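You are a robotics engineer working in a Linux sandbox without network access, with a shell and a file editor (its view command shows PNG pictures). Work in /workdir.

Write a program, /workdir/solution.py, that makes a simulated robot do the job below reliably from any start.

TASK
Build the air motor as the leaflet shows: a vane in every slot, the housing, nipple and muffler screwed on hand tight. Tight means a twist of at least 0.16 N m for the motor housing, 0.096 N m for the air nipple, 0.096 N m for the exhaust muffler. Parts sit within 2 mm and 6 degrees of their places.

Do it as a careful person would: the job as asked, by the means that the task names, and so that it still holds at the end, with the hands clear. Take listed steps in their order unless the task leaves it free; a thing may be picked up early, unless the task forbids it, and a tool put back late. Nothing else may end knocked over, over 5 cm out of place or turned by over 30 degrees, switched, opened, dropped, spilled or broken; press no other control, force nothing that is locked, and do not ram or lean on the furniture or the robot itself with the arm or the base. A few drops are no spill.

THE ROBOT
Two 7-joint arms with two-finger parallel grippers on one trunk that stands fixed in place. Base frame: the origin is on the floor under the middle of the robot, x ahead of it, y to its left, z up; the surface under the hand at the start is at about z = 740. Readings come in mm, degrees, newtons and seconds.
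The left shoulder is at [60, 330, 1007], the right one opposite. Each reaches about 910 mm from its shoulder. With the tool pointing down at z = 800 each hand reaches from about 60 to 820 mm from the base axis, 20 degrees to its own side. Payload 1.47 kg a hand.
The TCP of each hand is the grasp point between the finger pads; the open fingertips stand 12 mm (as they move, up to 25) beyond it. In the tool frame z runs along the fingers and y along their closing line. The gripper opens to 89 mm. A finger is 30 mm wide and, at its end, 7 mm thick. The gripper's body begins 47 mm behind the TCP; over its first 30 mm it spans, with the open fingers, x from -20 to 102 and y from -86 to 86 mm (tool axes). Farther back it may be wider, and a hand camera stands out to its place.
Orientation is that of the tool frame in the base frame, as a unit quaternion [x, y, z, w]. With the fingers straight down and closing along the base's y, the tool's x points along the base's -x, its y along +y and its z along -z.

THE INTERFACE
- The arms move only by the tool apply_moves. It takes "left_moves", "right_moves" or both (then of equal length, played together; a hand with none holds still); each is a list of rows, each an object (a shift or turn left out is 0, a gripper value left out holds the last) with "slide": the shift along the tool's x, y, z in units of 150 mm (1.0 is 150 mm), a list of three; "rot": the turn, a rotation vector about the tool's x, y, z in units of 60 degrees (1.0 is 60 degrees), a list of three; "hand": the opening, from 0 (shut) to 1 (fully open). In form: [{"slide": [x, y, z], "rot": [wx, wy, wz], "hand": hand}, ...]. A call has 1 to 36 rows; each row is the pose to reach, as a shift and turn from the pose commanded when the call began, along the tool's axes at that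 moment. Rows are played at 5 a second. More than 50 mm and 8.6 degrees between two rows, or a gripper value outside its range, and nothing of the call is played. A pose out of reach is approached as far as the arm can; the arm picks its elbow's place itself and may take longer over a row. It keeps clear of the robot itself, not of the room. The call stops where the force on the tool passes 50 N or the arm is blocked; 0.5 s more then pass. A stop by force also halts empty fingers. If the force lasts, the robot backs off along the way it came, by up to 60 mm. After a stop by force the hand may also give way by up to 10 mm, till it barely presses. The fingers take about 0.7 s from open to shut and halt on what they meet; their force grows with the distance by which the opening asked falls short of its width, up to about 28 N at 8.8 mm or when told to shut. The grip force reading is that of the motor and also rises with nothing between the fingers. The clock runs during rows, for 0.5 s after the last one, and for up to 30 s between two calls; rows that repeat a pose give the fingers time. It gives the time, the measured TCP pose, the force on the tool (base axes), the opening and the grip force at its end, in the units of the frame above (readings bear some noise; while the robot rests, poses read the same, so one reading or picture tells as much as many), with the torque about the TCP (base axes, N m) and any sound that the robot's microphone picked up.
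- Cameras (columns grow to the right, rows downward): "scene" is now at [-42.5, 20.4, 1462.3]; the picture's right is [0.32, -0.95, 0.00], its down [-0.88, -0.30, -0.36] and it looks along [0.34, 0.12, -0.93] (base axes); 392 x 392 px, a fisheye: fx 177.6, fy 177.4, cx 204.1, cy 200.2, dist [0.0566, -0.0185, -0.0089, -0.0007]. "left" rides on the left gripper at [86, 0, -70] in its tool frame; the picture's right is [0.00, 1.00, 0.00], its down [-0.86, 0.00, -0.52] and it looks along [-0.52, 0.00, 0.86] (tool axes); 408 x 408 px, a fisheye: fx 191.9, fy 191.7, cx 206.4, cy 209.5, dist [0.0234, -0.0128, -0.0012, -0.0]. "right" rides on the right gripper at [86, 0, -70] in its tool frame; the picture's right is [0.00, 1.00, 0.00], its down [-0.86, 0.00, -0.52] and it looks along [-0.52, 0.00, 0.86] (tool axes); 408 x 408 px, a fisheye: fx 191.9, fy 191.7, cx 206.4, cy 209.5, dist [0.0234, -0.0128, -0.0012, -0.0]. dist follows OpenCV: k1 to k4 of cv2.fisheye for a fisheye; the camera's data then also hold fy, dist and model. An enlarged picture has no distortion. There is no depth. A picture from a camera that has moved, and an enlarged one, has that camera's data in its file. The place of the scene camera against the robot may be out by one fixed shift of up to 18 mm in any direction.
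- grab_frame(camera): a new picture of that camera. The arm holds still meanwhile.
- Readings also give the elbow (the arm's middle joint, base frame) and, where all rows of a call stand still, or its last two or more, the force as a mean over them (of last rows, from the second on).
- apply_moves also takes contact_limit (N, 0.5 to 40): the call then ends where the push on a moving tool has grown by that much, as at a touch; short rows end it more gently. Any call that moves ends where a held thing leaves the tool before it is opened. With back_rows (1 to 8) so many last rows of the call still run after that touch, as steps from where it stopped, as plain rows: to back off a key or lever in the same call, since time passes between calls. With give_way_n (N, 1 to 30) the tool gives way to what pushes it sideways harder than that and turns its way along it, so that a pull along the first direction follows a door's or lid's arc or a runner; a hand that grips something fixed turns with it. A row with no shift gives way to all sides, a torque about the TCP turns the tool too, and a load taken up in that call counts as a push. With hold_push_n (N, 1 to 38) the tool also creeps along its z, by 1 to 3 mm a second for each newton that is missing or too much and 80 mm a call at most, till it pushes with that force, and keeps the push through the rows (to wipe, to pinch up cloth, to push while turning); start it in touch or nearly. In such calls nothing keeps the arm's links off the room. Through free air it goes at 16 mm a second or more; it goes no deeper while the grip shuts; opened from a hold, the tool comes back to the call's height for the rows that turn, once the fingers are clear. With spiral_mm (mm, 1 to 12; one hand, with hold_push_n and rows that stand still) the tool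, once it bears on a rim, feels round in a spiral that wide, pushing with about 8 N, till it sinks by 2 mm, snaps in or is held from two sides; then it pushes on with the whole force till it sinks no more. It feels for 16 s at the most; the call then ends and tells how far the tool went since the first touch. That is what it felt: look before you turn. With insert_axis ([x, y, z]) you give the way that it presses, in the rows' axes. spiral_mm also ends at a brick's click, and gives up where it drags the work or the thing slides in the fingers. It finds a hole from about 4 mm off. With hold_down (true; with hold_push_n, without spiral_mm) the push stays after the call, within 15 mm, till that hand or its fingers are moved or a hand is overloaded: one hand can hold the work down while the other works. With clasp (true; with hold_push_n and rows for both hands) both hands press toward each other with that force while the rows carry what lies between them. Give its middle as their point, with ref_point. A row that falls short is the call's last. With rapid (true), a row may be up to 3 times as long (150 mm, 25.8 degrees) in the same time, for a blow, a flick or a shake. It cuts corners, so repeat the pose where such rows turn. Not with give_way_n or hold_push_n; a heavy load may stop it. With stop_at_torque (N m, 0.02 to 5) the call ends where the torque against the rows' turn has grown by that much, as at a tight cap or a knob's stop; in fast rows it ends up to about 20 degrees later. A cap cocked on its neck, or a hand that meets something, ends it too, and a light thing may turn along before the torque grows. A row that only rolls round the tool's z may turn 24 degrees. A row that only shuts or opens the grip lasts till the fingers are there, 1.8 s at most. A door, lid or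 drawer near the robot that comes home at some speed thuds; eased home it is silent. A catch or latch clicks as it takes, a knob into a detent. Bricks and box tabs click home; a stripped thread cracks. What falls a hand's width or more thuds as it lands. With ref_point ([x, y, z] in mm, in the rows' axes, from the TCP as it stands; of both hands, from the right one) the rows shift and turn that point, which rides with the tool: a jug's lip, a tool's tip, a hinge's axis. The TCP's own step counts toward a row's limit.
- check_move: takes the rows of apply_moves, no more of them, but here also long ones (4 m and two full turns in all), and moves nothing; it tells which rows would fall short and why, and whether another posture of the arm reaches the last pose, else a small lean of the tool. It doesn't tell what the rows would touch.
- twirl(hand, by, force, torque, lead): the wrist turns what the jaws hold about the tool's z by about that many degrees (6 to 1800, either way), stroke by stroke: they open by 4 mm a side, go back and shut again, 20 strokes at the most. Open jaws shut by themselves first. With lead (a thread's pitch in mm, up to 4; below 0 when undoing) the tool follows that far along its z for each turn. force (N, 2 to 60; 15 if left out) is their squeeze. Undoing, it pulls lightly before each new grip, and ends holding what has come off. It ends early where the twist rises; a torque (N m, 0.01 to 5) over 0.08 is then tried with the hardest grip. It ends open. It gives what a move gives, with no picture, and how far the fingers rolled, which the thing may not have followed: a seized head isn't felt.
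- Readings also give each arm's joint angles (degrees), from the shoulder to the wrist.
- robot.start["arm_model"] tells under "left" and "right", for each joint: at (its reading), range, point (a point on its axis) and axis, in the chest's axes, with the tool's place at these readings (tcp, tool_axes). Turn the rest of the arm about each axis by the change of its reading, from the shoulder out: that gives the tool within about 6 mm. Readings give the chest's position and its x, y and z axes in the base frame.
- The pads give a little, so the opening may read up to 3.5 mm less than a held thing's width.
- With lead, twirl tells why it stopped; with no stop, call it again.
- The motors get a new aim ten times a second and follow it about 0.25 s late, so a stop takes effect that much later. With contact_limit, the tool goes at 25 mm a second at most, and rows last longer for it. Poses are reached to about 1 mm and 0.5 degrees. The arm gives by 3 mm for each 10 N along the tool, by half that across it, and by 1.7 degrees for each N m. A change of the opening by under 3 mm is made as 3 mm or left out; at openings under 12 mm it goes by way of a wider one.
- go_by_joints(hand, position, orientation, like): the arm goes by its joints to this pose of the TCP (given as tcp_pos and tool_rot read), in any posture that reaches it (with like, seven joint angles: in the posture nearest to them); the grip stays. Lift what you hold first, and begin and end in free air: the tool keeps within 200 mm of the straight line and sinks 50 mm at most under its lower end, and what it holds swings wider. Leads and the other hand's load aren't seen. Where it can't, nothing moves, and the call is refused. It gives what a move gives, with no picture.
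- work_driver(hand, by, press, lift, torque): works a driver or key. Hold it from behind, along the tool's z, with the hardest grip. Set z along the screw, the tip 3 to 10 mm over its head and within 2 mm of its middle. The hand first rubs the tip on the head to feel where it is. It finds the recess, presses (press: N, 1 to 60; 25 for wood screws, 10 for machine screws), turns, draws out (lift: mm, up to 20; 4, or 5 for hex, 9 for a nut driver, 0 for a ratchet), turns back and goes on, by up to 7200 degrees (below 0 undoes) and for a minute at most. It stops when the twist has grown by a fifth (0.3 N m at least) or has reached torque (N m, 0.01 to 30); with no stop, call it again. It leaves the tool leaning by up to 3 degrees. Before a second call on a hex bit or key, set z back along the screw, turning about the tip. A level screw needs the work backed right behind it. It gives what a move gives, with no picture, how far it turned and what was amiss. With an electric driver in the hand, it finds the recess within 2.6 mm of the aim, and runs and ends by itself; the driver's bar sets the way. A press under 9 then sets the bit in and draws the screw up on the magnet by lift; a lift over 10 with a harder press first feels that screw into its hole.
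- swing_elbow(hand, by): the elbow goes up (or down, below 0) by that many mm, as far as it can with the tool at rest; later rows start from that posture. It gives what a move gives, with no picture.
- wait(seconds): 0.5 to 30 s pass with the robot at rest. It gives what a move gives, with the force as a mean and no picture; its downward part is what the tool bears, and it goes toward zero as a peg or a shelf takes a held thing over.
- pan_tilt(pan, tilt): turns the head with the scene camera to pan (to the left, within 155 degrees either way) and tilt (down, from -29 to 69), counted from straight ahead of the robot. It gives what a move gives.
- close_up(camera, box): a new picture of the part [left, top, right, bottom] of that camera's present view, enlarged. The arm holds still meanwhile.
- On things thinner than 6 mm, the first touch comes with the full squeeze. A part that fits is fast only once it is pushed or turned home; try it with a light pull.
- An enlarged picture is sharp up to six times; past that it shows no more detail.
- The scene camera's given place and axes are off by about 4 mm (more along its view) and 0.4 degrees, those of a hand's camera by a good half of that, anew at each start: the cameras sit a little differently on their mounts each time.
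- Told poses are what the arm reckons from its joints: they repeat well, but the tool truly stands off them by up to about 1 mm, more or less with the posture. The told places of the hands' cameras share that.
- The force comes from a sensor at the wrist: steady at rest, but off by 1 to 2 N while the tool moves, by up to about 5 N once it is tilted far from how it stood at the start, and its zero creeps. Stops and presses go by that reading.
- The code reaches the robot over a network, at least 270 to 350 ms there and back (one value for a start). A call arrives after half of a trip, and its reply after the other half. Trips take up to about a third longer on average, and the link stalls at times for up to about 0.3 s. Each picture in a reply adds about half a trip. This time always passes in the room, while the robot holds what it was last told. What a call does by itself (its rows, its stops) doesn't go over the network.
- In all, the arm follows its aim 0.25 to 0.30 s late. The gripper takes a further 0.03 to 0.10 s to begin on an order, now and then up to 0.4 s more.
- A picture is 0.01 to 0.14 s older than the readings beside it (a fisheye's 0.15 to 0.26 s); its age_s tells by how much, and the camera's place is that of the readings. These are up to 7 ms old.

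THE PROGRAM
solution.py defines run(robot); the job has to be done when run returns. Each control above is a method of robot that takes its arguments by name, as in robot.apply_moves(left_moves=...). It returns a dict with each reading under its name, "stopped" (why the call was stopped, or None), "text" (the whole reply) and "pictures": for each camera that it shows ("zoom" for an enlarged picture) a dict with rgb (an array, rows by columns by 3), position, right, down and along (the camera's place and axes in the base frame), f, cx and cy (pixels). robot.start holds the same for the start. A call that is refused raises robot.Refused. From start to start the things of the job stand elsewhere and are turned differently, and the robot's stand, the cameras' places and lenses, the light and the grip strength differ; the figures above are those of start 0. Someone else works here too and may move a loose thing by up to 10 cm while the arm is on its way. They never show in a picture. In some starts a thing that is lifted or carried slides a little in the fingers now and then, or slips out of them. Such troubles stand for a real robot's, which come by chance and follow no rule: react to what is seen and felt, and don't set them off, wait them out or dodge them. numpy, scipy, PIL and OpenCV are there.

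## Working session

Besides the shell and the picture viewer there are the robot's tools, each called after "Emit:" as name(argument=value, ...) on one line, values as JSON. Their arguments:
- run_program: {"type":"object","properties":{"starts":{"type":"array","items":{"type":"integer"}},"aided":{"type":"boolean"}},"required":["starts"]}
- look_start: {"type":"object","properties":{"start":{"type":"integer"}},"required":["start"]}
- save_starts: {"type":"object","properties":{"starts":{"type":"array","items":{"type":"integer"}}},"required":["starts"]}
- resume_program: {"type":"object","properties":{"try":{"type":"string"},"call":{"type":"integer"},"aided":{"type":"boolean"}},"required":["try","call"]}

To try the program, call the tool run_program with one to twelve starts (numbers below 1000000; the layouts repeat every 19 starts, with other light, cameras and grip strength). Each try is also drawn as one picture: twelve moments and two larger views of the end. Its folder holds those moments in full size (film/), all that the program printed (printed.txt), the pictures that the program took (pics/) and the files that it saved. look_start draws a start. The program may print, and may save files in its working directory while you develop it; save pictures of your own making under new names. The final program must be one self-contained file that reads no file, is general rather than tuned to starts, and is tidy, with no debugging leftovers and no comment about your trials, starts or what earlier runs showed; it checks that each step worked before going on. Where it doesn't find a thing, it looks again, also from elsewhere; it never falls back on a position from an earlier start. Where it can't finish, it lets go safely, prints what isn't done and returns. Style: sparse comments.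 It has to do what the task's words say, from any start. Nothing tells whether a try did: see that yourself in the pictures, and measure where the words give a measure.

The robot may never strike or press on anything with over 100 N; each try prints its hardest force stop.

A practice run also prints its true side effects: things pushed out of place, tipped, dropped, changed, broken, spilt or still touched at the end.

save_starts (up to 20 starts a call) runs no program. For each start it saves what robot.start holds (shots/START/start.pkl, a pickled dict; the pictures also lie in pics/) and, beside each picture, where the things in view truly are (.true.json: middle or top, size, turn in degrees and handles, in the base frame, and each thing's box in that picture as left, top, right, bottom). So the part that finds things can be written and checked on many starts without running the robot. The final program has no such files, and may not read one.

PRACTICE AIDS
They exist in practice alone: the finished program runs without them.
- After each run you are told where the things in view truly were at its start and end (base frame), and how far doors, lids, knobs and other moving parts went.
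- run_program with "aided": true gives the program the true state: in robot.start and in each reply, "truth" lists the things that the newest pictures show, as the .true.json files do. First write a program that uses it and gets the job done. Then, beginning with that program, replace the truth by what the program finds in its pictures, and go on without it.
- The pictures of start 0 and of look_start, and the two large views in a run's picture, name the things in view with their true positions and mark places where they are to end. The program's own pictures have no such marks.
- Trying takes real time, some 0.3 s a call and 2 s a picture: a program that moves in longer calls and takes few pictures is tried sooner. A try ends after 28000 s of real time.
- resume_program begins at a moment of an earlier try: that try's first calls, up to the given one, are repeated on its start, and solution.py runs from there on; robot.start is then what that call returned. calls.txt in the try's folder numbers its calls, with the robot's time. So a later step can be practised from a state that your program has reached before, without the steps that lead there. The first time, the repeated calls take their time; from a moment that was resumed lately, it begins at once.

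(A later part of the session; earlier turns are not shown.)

```bash
cd /workdir && ls && wc -l src/* && cat src/d_arm.py
```

```text
__pycache__
cal.py
dev.py
devrun.py
devtools.py
drops.py
e1.py
e2.py
e3.py
e4.py
e5.py
ed.py
fake.py
final.py
full.py
kin.py
layouts.py
lib0.py
lint.py
mont.py
old
par.sh
pics
pp.py
runs
seats.py
shots
solution.py
src
start0
t1.py
t10.py
t11.py
t12.py
t13.py
t14.py
t15.py
t16.py
t17.py
t18.py
t19.py
t2.py
t20.py
t21.py
t22.py
t23.py
t24.py
t25.py
t26.py
t27.py
t28.py
t29.py
t3.py
t30.py
t31.py
t32.py
t33.py
t34.py
t4.py
t5.py
t6.py
t7.py
t8.py
t9.py
tr.sh
   83 src/a_geom.py
  197 src/b_shapes.py
  193 src/c_vision.py
  177 src/c_zfind.py
  244 src/d_arm.py
  356 src/e_cell.py
  154 src/f_plan.py
  267 src/g_hands.py
  285 src/h_job.py
 1956 total


# ---------------------------------------------------------------- arms

FULL_OPENING = 89.0
CAMERA_MOUNT = pose((85.6, 0, -70.2)) @ turn(Y * -31.3) @ turn(Z * 90)
EASY_POSTURE = np.array([0, 10, 0, 110, 0, 90, 0.0])


class Kinematics:
    """The kinematics of one arm."""

    def __init__(self, start, side):
        model = start['arm_model'][side]
        chest = pose(start['chest position'], np.array(start['chest axes']).T)
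        self.at, self.limits = np.array(model['at']), np.array(model['range'])
        self.points = apply(chest, model['point'])
        self.axes = unit(np.array(model['axis']) @ chest[:3, :3].T)
        self.tool = chest @ pose(model['tcp'], np.array(model['tool_axes']).T)
        self.shoulder = self.points[0]

    def forward(self, joints):
        T, points, axes = np.eye(4), [], []
        for point, axis, change in zip(self.points, self.axes, joints - self.at):
            points.append(apply(T, point))
            axes.append(T[:3, :3] @ axis)
            S = turn(axis * change)
            S[:3, 3] = point - S[:3, :3] @ point
            T = T @ S
        return T @ self.tool, np.array(points), np.array(axes)

    def solve(self, goal):
        """Joint angles for a tool pose, or None where it is out of reach."""
        joints = EASY_POSTURE.copy()
        T, _, axes = self.forward(joints)
        joints[0] = heading(spot(goal) - self.shoulder) * axes[0, 2]
        joints[6] = wrap(yaw_of(goal) - yaw_of(T) - joints[0] * axes[0, 2]) * np.sign(axes[6, 2])
        for _ in range(25):
            T, points, axes = self.forward(joints)
            error = np.r_[(spot(goal) - spot(T)) / 300, np.radians(turn_of(goal @ inv(T)))]
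            if norm(error) < 2e-3:
                joints[6] = wrap(joints[6])
                return joints
            J = np.c_[np.cross(axes, spot(T) - points) / 300, axes].T
            change = np.degrees(J.T @ np.linalg.solve(J @ J.T + 1e-3 * np.eye(6), error))
            joints += change * min(1, 25 / abs(change).max())
        return None

    def slack(self, goal, spare=4):
        """Degrees left to the nearest joint limit; below 0 where the pose is not within reach with some mm to spare."""
        joints = self.solve(pose(spare * unit((spot(goal) - self.shoulder) * [1, 1, 0])) @ goal)
        if joints is None:
            return -1.0
        return min((joints - self.limits[:, 0]).min(), (self.limits[:, 1] - joints).min())


class Arm:
    def __init__(self, link, side):
        self.link, self.side, self.sign = link, side, 1 if side == 'left' else -1
        self.kinematics = Kinematics(link.reading, side)
        self.mount, self.calibrated = CAMERA_MOUNT, False
        self.lens = link.reading['pictures'][side]
        self.home = pose((300, 450 * self.sign, 1000)) @ aim(90 * self.sign)
        self.ready = pose((540, 360 * self.sign, 1040)) @ aim(90 * self.sign)
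        self.aimed, self.asked, self.cramped = self.tool, FULL_OPENING, False

    def read(self, name):
        return np.array(self.link.reading[f'{self.side}_{name}'], float)

    @property
    def tool(self):
        return pose(self.read('tcp_pos'), Rotation.from_quat(self.read('tool_rot')).as_matrix())

    frame = tool

    @property
    def opening(self):
        return float(self.read('opening'))

    @property
    def empty(self):
        """Whether the fingers have come as far as they were asked to."""
        return self.opening < self.asked + 1

    @property
    def flipped(self):
        """Whether the wrist is bent the other way round than planned for, which leaves it little range."""
        planned = self.kinematics.solve(self.tool)
        return self.read('joint angles')[5] < -25 and (planned is None or planned[5] > 15)

    def stretch(self, tool):
        """How far the wrist is from the shoulder at a tool pose."""
        return norm(apply(tool, Z * -260) - self.kinematics.shoulder)

    def strain(self, tool):
        """Grows as the wrist gets far from the shoulder, and as the last joint nears the end of its range."""
        twist = abs(wrap(yaw_of(tool) - heading(spot(tool) - self.kinematics.shoulder)))
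        return self.stretch(tool) / 80 + max(0, 35 - twist) / 2

    def within_reach(self, tool):
        """A tool pose, drawn toward the shoulder as far as it is beyond the stretched arm."""
        inward = unit((self.kinematics.shoulder - spot(tool)) * [1, 1, 0])
        drawn = (pose(inward * step) @ tool for step in range(0, 40, 4))
        return next((T for T in drawn if self.kinematics.solve(pose(-5 * inward) @ T) is not None), tool)

    def fingers(self, opening=None):
        return fingers_shape(round(self.opening if opening is None else opening)), self.tool

    def look(self, point, radius, masked=(-1, 1)):
        """An enlarged picture of the sphere about a point."""
        Q = apply(inv(self.tool @ self.mount), point)
        middle = np.array([self.lens['cx'], self.lens['cy']]) + unit(Q[:2]) * self.lens['f'] * math.radians(angle(Q, Z))
        size = self.lens['rgb'].shape[0]
        half = int(np.clip(self.lens['f'] * math.atan2(radius, norm(Q)), 34, size / 2 - 1))
        u, v = np.clip(middle, half, size - half).astype(int).tolist()
        reply = self.link.ask('close_up', camera=self.side, box=[u - half, v - half, u + half, v + half])
        hand = hand_points(round(self.opening))
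        fingers = [apply(self.tool, hand[(hand[:, 2] > -22) & (hand[:, 1] * k > 0)]) for k in masked]
        return View(reply['pictures']['zoom'], self.tool @ self.mount, fingers)

    def calibrate(self):
        """Finds where the camera really sits from the outline of the open fingers."""
        tool = self.tool
        views = [self.look(apply(tool, (0, y, 2)), 26, ()) for y in (-47, 47)]
        shifts = grid(*[np.arange(-9, 9.1, 1.0)] * 3) @ tool[:3, :3].T
        scores = sum(view.match(view.edges(OPEN_FINGERS, tool), tool, shifts, 4) for view in views)
        T, score = fit(views, OPEN_FINGERS, pose(shifts[scores.argmax()]) @ tool, (9, 9, 9, 0.25, 0.25, 0.25), reach=1.2)
        if score > 0.7:
            self.mount, self.calibrated = inv(T) @ tool @ self.mount, True

    def nudge(self, steps, opening=None, **options):
        """Runs through poses given from the last commanded one, one a row; True unless the move was stopped."""
        hand = {} if opening is None else {'hand': min(1.0, opening / FULL_OPENING)}
        self.asked = self.asked if opening is None else opening
        for first in range(0, len(steps), 36):
            base = inv(steps[first - 1]) if first else np.eye(4)
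            rows = [{'slide': (spot(base @ T) / 150).tolist(), 'rot': (turn_of(base @ T) / 60).tolist(), **hand}
                    for T in steps[first:first + 36]]
            if self.link.call('apply_moves', **{f'{self.side}_moves': rows}, **options)['stopped']:
                self.aimed = self.tool
                return False
        miss = inv(self.aimed @ steps[-1]) @ self.tool
        share = 0.35 if norm(spot(miss)) < 1.5 and norm(turn_of(miss)) < 1 else 1
        self.aimed = self.aimed @ steps[-1] @ pose(share * spot(miss)) @ turn(share * turn_of(miss))
        return True

    def play(self, poses, opening=None, **options):
        return self.nudge([inv(self.aimed) @ T for T in poses], opening, **options)

    def go(self, poses, opening=None):
        if not self.play(poses, opening):
            raise Trouble(f'the {self.side} arm stopped on its way: {self.link.reading["stopped"]}')

    def route(self, start, goal, step=45.0):
        """Rows from pose to pose, turning the way that keeps the last joint within its range."""
        spin = wrap(yaw_of(goal) - yaw_of(start))
        way = spot(goal) - spot(start)
        ends = [self.kinematics.solve(T) for T in (start, goal)] if abs(spin) > 25 or norm(way[:2]) > 60 else [None]
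        if all(joints is not None for joints in ends):
            wrist = (ends[1][6] - ends[0][6]) * self.sign
            spin = wrist + wrap(spin - wrist)
        lean = turn_of(inv(turn(Z * spin) @ start) @ goal)
        count = max(1, math.ceil(norm(way) / step), math.ceil((abs(spin) + norm(lean)) / 8))
        return [pose(spot(start) + t * way, (turn(Z * spin * t) @ start @ turn(lean * t))[:3, :3])
                for t in np.arange(1, count + 1) / count]

    def move(self, goal, opening=None, step=45.0, rest=0, **options):
        return self.play(self.route(self.aimed, goal, step) + [goal] * rest, opening, **options)

    def lift(self, height, step, rest=0):
        goal = shift(z=height) @ self.aimed
        self.go(self.route(self.aimed, goal, step) + [goal] * rest)

    def settle(self, goal, **options):
        """Repeats a move that has missed, by way of a detour since the joints ignore very small steps."""
        for _ in range(2):
            if norm((spot(goal) - spot(self.tool)) * [1, 1, 0.7]) > 0.7 or norm(turn_of(inv(self.tool) @ goal)) > 0.6:
                self.play(self.route(self.aimed, shift(z=2) @ goal, 10) + [goal] * 2, **options)

    def touch(self, depth, force=4):
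        """Goes down slowly till the hand meets something; False where it doesn't."""
        return not self.play([shift(z=-z) @ self.aimed for z in np.arange(1, depth + 0.5)], contact_limit=force)

    def wiggle(self):
        """Circles by a hair while bearing down lightly, so that a part slides in over its chamfer."""
        steps = [turn(Z * 90 * k) @ shift(1, 0, -1 - k / 7) for k in range(8)] + [shift(z=-1.5)]
        self.play([pose(spot(S)) @ self.aimed for S in steps])

    def rub(self, radius, force):
        """Goes round in small circles while pushing down with a force."""
        steps = [pose(turn(Z * 45 * k)[:3, 0] * radius) for k in range(24)]
        self.nudge(steps + [np.eye(4)] * 2, hold_push_n=force)
        self.aimed = self.tool

    def grip(self, opening):
        self.nudge([np.eye(4)], opening)
        return self.opening

    def withdraw(self):
        """Goes up and back to the waiting place without turning, and takes the posture with the widest reach there."""
        for mask in (Z, np.ones(3)):
            way = (spot(self.home) - spot(self.aimed)) * mask
            self.play([pose(way * t) @ self.aimed for t in np.linspace(0, 1, 2 + int(norm(way) / 30))[1:]])
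            if mask is Z and self.read('joint angles')[1] > 0:
                self.link.call('swing_elbow', hand=self.side, by=150)
                self.aimed = self.tool
        if self.flipped:
            self.unflip()
        self.take_posture(self.kinematics.solve(self.home))

    def unflip(self):
        """Straightens the wrist, rolls it over bit by bit and bends it the other way."""
        before = self.read('joint angles')
        after = np.r_[before[:4], np.clip(wrap(before[4:] * [1, -1, 1] + [180, 0, 180]), -160, 160)]
        for share, bend in ((0, -20), (0, 20), (0.25, 20), (0.5, 20), (0.75, 20), (1, 20), (1, after[5])):
            joints = before + share * (after - before)
            self.take_posture(np.r_[joints[:5], bend, joints[6]])

    def take_posture(self, joints):
        T = self.kinematics.forward(joints)[0]
        with suppress(Trouble):
            self.link.call('go_by_joints', hand=self.side, position=spot(T).tolist(),
                           orientation=Rotation.from_matrix(T[:3, :3]).as_quat().tolist(), like=joints.tolist())
        self.aimed = self.tool

    def is_at(self, goal):
        return norm(spot(self.tool) - spot(goal)) < 6 and norm(turn_of(inv(self.tool) @ goal)) < 4


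class Link:
    """The robot and its latest readings."""

    def __init__(self, robot):
        self.robot, self.reading = robot, robot.start

    def call(self, name, **arguments):
        self.reading = self.ask(name, **arguments)
        return self.reading

    def ask(self, name, **arguments):
        try:
            return getattr(self.robot, name)(**arguments)
        except self.robot.Refused as refusal:
            raise Trouble(f'the robot refused: {refusal}') from refusal
```

```bash
cd /workdir && cat src/e_cell.py
```

```text
# ---------------------------------------------------------------- the bench and what is on it

SAFE_HEIGHT = 125.0
LOOSE_PARTS = (HOUSING, PLATE, LINER, ROTOR, MUFFLER, NIPPLE)


class Thing:
    """A shape at a pose; it moves along with its carrier, be that the manifold or a hand."""

    def __init__(self, shape, T, carrier=None):
        self.shape, self.mishaps, self.vain_searches = shape, 0, 0
        self.put(T, carrier)
        self.source = carrier, self.local

    def put(self, T, carrier=None):
        self.carrier, self.local, self.lost = carrier, inv(carrier.frame) @ T if carrier else T, False

    def rests_on(self, base):
        return self is base or isinstance(self.carrier, Thing) and self.carrier.rests_on(base)

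    @property
    def frame(self):
        return self.carrier.frame @ self.local if self.carrier else self.local

    @property
    def middle(self):
        return middle_of(self.shape, self.frame)


class Cell:
    """The arms, what they have seen on the bench, and the way between those things."""

    def __init__(self, robot):
        self.link = Link(robot)
        self.arms = [Arm(self.link, side) for side in ('left', 'right')]
        self.bench, self.centre, self.things, self.misses = 740.0, None, [], Counter()

    def all(self, shape):
        return [thing for thing in self.things if thing.shape is shape]

    def the(self, shape):
        return self.all(shape)[0]

    def carried(self, carrier):
        return [thing for thing in self.things if thing.carrier is carrier]

    def others(self, *skip):
        return [(thing.shape, thing.frame) for thing in self.things if thing not in skip and not thing.lost]

    def sure(self, shape):
        """The score that a fit needs; a little less once a shape has been searched for in vain."""
        return SURE_OF.get(shape, SURE) - 0.05 * min(2, self.misses[shape])

    def unseen(self, *shapes, kind=Trouble):
        self.misses.update(shapes)
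        return kind('not to be seen: ' + ', '.join(shape.name for shape in shapes))

    def clearance(self, tools, opening, others):
        """For each tool pose the hand's gap to the others and to the bench; farther back it needs more."""
        hand = hand_points(round(opening))
        allowance = np.interp(-hand[:, 2], (-5, 25, 110), (0, 3, 8))
        points = np.array([apply(tool, hand) for tool in tools])
        return (room(points, others) - allowance).min(1), (points[..., 2] - self.bench - allowance).min(1)

    def leaflets(self):
        return [(shape, T) for shape, T in self.others() if shape in (LEAFLET, LEAFLET_BACK)]

    def clear_of_stands(self, tools):
        return self.clearance(tools, FULL_OPENING, self.leaflets())[0].min() > 12

    def travel(self, arm, goal, opening=None):
        """Goes up, across and down to a tool pose, with the other arm out of the way."""
        for other in self.arms:
            if other is not arm and norm(spot(other.tool) - spot(other.home)) > 20:
                self.transit(other, other.home)
        self.transit(arm, goal, opening)

    def transit(self, arm, goal, opening=None):
        """Where the arm falls short on the way or its wrist has flipped, it tries once more from a fresh posture."""
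        ends = [apply(thing.local, [(0, 0, -5), (0, 0, thing.shape.height)]) for thing in self.carried(arm)]
        outline = np.vstack([hand_points(20), *ends])

        def ascent(T):
            top = shift(z=max(0, self.bench + SAFE_HEIGHT - apply(T, outline)[:, 2].min())) @ T
            return [T] + [arm.within_reach(S) for S in arm.route(T, top, 25) if top[2, 3] > T[2, 3]]

        for again in (False, True):
            up, down = ascent(arm.aimed), ascent(goal)[::-1]
            if opening is not None and up[1:]:
                arm.go(up[1:])
                up = up[-1:]
            arm.go(up[1:] + self.crossing(arm, up[-1], down[0]) + down[:1] * 2, opening)
            if arm.is_at(down[0]) and (again or self.carried(arm) or not arm.flipped):
                if down[1:]:
                    arm.go(down[1:] + [goal] * 2)
                if arm.is_at(goal):
                    return
            note('SHORT', arm.side, show(goal), show(arm.tool), arm.read('joint angles'))
            self.refresh(arm)
        arm.kinematics.limits[6] *= 0.95
        raise Trouble(f'the {arm.side} arm fell short of its aim')

    def refresh(self, arm):
        """Takes a fresh posture. That leads off the bench, so a held part is first given up to be put down."""
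        for part in self.carried(arm):
            if not arm.cramped:
                arm.cramped = part.lost = True
                raise Trouble(f'the {arm.side} arm is cramped')
        arm.withdraw()
        arm.take_posture(arm.kinematics.solve(arm.ready))
        arm.cramped = False

    def crossing(self, arm, start, end):
        """Rows between two raised poses, drawn back as the leaflets and the reach need; a held part stays over the bench."""
        front = self.centre[0] - 200 if self.carried(arm) else -math.inf
        for back in (0, 40, 90, 150, 220):
            a, b = (shift(-np.clip(T[0, 3] - front, 0, back)) @ T for T in (start, end))
            rows = arm.route(a, b)
            if self.clear_of_stands(rows) and all(arm.kinematics.slack(T) > 0 for T in rows[::3]):
                break
        return arm.route(start, a) + rows + arm.route(b, end) if back else rows

    def see(self, arm, thing, radius=8.0, spread=None, guesses=(np.eye(4),), lenience=0.0):
        """Looks at a thing where it should be, and corrects its pose; gives the picture, or None where it isn't there."""
        shape, T = thing.shape, thing.frame
        view = arm.look(thing.middle, math.hypot(shape.radius, shape.height / 3) + radius + 3)
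        others = self.others(thing) + [arm.fingers()]
        T, score = locate(view, shape, [T @ S for S in guesses], radius, spread or leeway(shape, T), others)
        note('see', view, thing, T, score, others)
        if score > self.sure(shape) - lenience:
            thing.put(T, thing.carrier)
            return view
        return None

    def expect(self, arm, thing, *arguments):
        """Sees a thing that can hardly be elsewhere, and so makes do with a poorer fit."""
        if not self.see(arm, thing, *arguments, lenience=0.1):
            thing.lost = True
            raise Trouble(f'the {thing.shape.name} is not where it was')

    def in_sight(self, arm, thing):
        """Whether most of a thing should show in an arm's camera."""
        lines = np.linspace(apply(thing.frame, thing.shape.hull[::7]), spot(arm.tool @ arm.mount), 60)[1:]
        return (room(lines, self.others(thing) + [arm.fingers()]).min(0) > 0).mean() > 0.5

    def see_manifold(self, arm):
        self.expect(arm, self.the(MANIFOLD), 6, (6, 6, 2, 0.3, 0.3, 8), [turn(Z * a) for a in (0, -7, 7, -15, 15)])

    def see_held(self, arm, part):
        """Measures how a part sits in the fingers; False where it isn't there. A vane held flat hardly shows."""
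        shape, T, axes = part.shape, part.frame, arm.tool[:3, :3]
        view = arm.look(part.middle, math.hypot(shape.radius, shape.height / 2) + 10)
        others = [] if shape is VANE else [arm.fingers()]
        flat = shape is VANE and abs(part.local[1, 1]) > 0.7
        spread = (1.5, 0.02, 0.6, 0.02, 1.5, 0.02) if flat else (1.5, 1, 0.3, 0.7, 1.5, 1)
        T, score = best_fit(fit([view], shape, T, spread, others, reach, axes=axes) for reach in (1, 2.5))
        if not flat:
            slid = [arm.tool @ shift(z=z) @ turn(Y * a) @ part.local for z, a in product((0, 2.5), (-4, 0, 4))]
            other, better = best_fit(fit([view], shape, S, (1, 1, 1.5, 0.7, 4, 2), others, 2, axes=axes) for S in slid)
            note('slid', score, better)
            if better > score + 0.04:
                T, score = other, better
        if shape in (LINER, PLATE):
            turned = find_hole(view, shape, T, np.arange(-10, 10.1, 0.5))
            note('hole', turn_of(inv(T) @ turned)[2], hole_score(view, shape, turned), hole_score(view, shape, T))
            if hole_score(view, shape, turned) > max(0.22, hole_score(view, shape, T) + 0.1):
                T = turned
        note('held', view, part, T, score, others)
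        if score > self.sure(shape) - 0.1:
            part.put(T, arm)
        return flat or score > self.sure(shape) - 0.1


# ---------------------------------------------------------------- looking for things

class Survey(Cell):
    def on_bench(self, points):
        """Which points lie on the part of the bench where the motor's parts can be."""
        off = points - self.centre
        return (abs(off[..., 0]) < 262) & (abs(off[..., 1]) < 500)

    def stations(self):
        """Hands and poses from which the bench around the manifold can be seen."""
        x, y, _ = self.centre
        places = [(arm, -55, dy) for arm in self.arms[::-1] for dy in (320, 80)]
        places += [(arm, dx, dy) for arm in self.arms for dx, dy in ((-150, -20), (-150, 200), (-100, 400))]
        return [(arm, shift(x + dx, y + dy * arm.sign, self.bench + 245) @ aim(90 * arm.sign)) for arm, dx, dy in places]

    def viewpoints(self, point, offsets, height):
        """The handier arm and the poses in which its camera, at the given offsets, has a free sight of a point."""
        found = []
        for arm in sorted(self.arms, key=lambda arm: arm.stretch(pose(point) @ aim()) + 900 * len(self.carried(arm))):
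            eyes = [np.r_[point[:2] + np.multiply(offset, (1, arm.sign)), self.bench + height] for offset in offsets]
            tools = [pose(eye) @ aim(90 * arm.sign) @ pose(-spot(arm.mount)) for eye in eyes
                     if room(np.linspace(point, eye, 40)[2:], self.others()).min() > 0]
            found.append((arm, [T for T in tools if arm.kinematics.slack(T) > 6 and self.clear_of_stands([T])]))
        return max(found, key=lambda item: min(len(item[1]), 3))

    def overview(self, arm, station, radius=215):
        self.travel(arm, station, None if self.carried(arm) else FULL_OPENING)
        if not arm.calibrated:
            arm.calibrate()
        return arm.look(np.r_[spot(station)[:2] + (10, 0), self.bench], radius)

    def walk_round(self, shape, T):
        """Brings a camera to up to three places apart, each with a free sight of a shape's top."""
        top = np.r_[middle_of(shape, T)[:2], apply(T, shape.hull)[:, 2].max()]
        arm, tools = self.viewpoints(top, grid((60, 0, -60, -120), (-60, 0, 60)), 215)
        tools.sort(key=lambda tool: norm(spot(tool @ arm.mount) - top))
        visited = []
        for _ in tools[:3]:
            visited.append(max(tools, key=lambda tool: min([norm(spot(tool) - spot(S)) for S in visited] + [115])))
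            self.travel(arm, visited[-1], None if self.carried(arm) else FULL_OPENING)
            yield arm

    def inspect(self, shape, poses, known, anyhow=False):
        """Pose and score of a shape near one of the poses, or lying anyhow there, from close pictures."""
        middle, radius = middle_of(shape, poses[0]), 14 + shape.radius / 5
        views = [arm.look(middle, shape.radius + shape.height / 3 + 25) for arm in self.walk_round(shape, poses[0])]
        if len(views) < 2:
            return poses[0], 0.0
        found = [recognise(views, shape, poses, radius, known, 12)]
        for view in views if anyhow else ():
            found.append(recognise(views, shape, likely_poses(view, shape, middle, radius, self.bench, known), 4, known, 4))
        T, score = fullest_fit(views, shape, found)
        note('inspect', views, Thing(shape, poses[0]), T, score, known)
        return levelled(shape, T, self.bench), score

    def pick_out(self, arm, view, shape, known, wanted=None, count=3):
        """The pose of a shape that rests on the bench in an overview; None where it isn't seen."""
        def under(point):
            return [shift(*point[:2], self.bench) @ T for T in LOOKS[shape][3]]

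        station, beside = arm.tool, known + [arm.fingers()]
        for pixel in patches(view, shape, self.bench, wanted or self.on_bench, beside, count):
            seed = footing(view, pixel, shape, self.bench, ())
            T, score = recognise([view], shape, under(seed), 6 + 0.7 * min(shape.radius, 90), beside)
            if shape in LOOSE_PARTS and score > (0.1 if shape is NIPPLE else 0.25):
                close = arm.look(middle_of(shape, T), shape.radius + shape.height / 3 + 25)
                T, score = recognise([close], shape, under(middle_of(shape, T)), 22, beside)
                note('confirm', close, Thing(shape, T), T, score, beside)
                if self.sure(shape) - 0.05 < score < self.sure(shape) + 0.12:
                    T, score = self.inspect(shape, under(middle_of(shape, T)), known)
                    if score <= self.sure(shape):
                        self.travel(arm, station)
            if score > self.sure(shape):
                return T
        return None

    def find_manifold(self, known=()):
        def ahead(points):
            return (abs(points[..., 0] - 620) < 260) & (abs(points[..., 1]) < 330)

        left, right = self.arms
        for arm, x, y in ((left, 520, -30), (right, 520, 60), (left, 480, 150), (right, 480, -150)):
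            view = self.overview(arm, shift(x, y, self.bench + 320) @ aim(90 * arm.sign), 300)
            T = self.pick_out(arm, view, MANIFOLD, list(known), ahead, 6)
            if T is not None:
                return T
        raise self.unseen(MANIFOLD)

    def find_furniture(self, arm):
        """Enters the rack and the leaflet stand on an arm's side, and the parts that the rack holds."""
        rack, stand = (VANE_RACK, LEAFLET) if arm.sign > 0 else (BEARING_RACK, LEAFLET_BACK)
        beside = self.centre + Y * 240 * arm.sign
        for station in [T for other, T in self.stations() if other is arm]:
            view = self.overview(arm, station)
            score, T = find_stand(view, stand, beside + X * 50)
            if not self.all(stand) and score > 0.6:
                self.things.append(Thing(stand, T))
            T = self.pick_out(arm, view, rack, self.others(), lambda points: norm(points - beside, axis=-1) < 200)
            if T is not None and arm.calibrated:
                if not self.all(stand):
                    self.things.append(Thing(stand, pose(beside + X * 60)))
                self.things.append(Thing(rack, T))
                self.things += [Thing(shape, T @ place, self.the(rack)) for shape, place in RACK_PLACES[rack]]
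                return
        raise self.unseen(rack)

    def survey(self):
        self.things = []
        for arm in self.arms:
            arm.withdraw()
        self.things.append(Thing(MANIFOLD, self.find_manifold()))
        self.centre = spot(self.the(MANIFOLD).frame) * [1, 1, 0] + Z * self.bench
        for arm in self.arms:
            self.find_furniture(arm)
        for arm, station in self.stations():
            view = self.overview(arm, station)
            for shape in LOOSE_PARTS:
                if not self.all(shape):
                    if not arm.is_at(station):
                        self.travel(arm, station)
                    T = self.pick_out(arm, view, shape, self.others())
                    self.things += [] if T is None else [Thing(shape, T)]
            missing = [shape for shape in LOOSE_PARTS if not self.all(shape)]
            if not missing:
                return
        raise self.unseen(*missing)

    def candidates(self, arm, view, thing):
        """The likeliest poses of a lost part, from closer pictures of where it was and of patches of its colour."""
        shape, known = thing.shape, self.others(thing)
        alike = [(other, T) for other, T in known if other is shape] + self.leaflets()
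        pixels = [pixel for masked in (known, alike)
                  for pixel in patches(view, shape, self.bench, self.on_bench, masked + [arm.fingers()], 3)]
        seeds = sorted((footing(view, pixel, shape, self.bench, known) for pixel in pixels),
                       key=lambda seed: norm((seed - thing.middle)[:2]))
        below = np.r_[thing.middle[:2], self.bench]
        if view.shows(view.project(below), 30):
            seeds.insert(1, below)
        found, radius = [], 26 + shape.radius / 2
        for k, seed in enumerate(seeds):
            if all(norm((seed - other)[:2]) > 12 for other in seeds[:k]) and all(score < 0.75 for _, score in found):
                close = arm.look(seed + Z * LOOKS[shape][1], radius + shape.radius + shape.height / 3)
                close.discount(known)
                found.append(recognise([close], shape, likely_poses(close, shape, seed, radius, self.bench, known), 4, known, 4))
                note('confirm', close, Thing(shape, pose(seed)), *found[-1], known)
        found = [(T, score) for T, score in found if score > self.sure(shape) - 0.08 and self.on_bench(middle_of(shape, T))]
        return [T for T, _ in sorted(found, key=lambda item: -item[1])[:2]]

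    def find_at(self, thing, base, place):
        """Looks for a lost part in or just above a place on the manifold or a rack."""
        shape, last = thing.shape, base.frame @ place
        leans = [np.eye(4)] + [S @ turn(X * 14) @ inv(S) for S in spins(360, 45)]
        poses = [pose(spot(last) + Z * z) @ lean @ pose(R=last[:3, :3]) @ S
                 for z, lean, S in product((6, 30), leans, spins(60 * (shape.period == 60), 10))]
        T, score = self.inspect(shape, poses, self.others(thing, *self.carried(thing)), True)
        if score > self.sure(shape):
            thing.put(T, base if norm(spot(T) - spot(last)) < 2.5 and tilt(T) < 5 else None)
        return not thing.lost

    def find_again(self, thing):
        """Looks for a lost thing, first around where it was."""
        shape, known = thing.shape, self.others(thing, *self.carried(thing))
        if shape is MANIFOLD:
            return thing.put(self.find_manifold(self.others(*(other for other in self.things if other.rests_on(thing)))))
        base, place = (thing.carrier, thing.local) if thing.carrier else thing.source
        close = base and norm((spot(base.frame @ place) - thing.middle)[:2]) < 40
        if (close or base and thing.vain_searches) and self.find_at(thing, base, place):
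            return
        near, tools = self.viewpoints(np.r_[thing.middle[:2], self.bench + 110], [(-20, -60), (-100, -60), (-160, -60)], 315)
        dismissed = []
        for arm, station in [(near, T) for T in tools[:2]] + self.stations():
            view = self.overview(arm, station)
            note('overview', view, thing)
            for guess in self.candidates(arm, view, thing):
                if all(norm(middle_of(shape, guess) - other) > 8 for other in dismissed):
                    T, score = self.inspect(shape, [guess], known, True)
                    if score > self.sure(shape):
                        return thing.put(T)
                    dismissed.append(middle_of(shape, guess))
        thing.vain_searches += 1
        raise self.unseen(shape, kind=Trouble if thing.vain_searches < 3 else Impasse)
```

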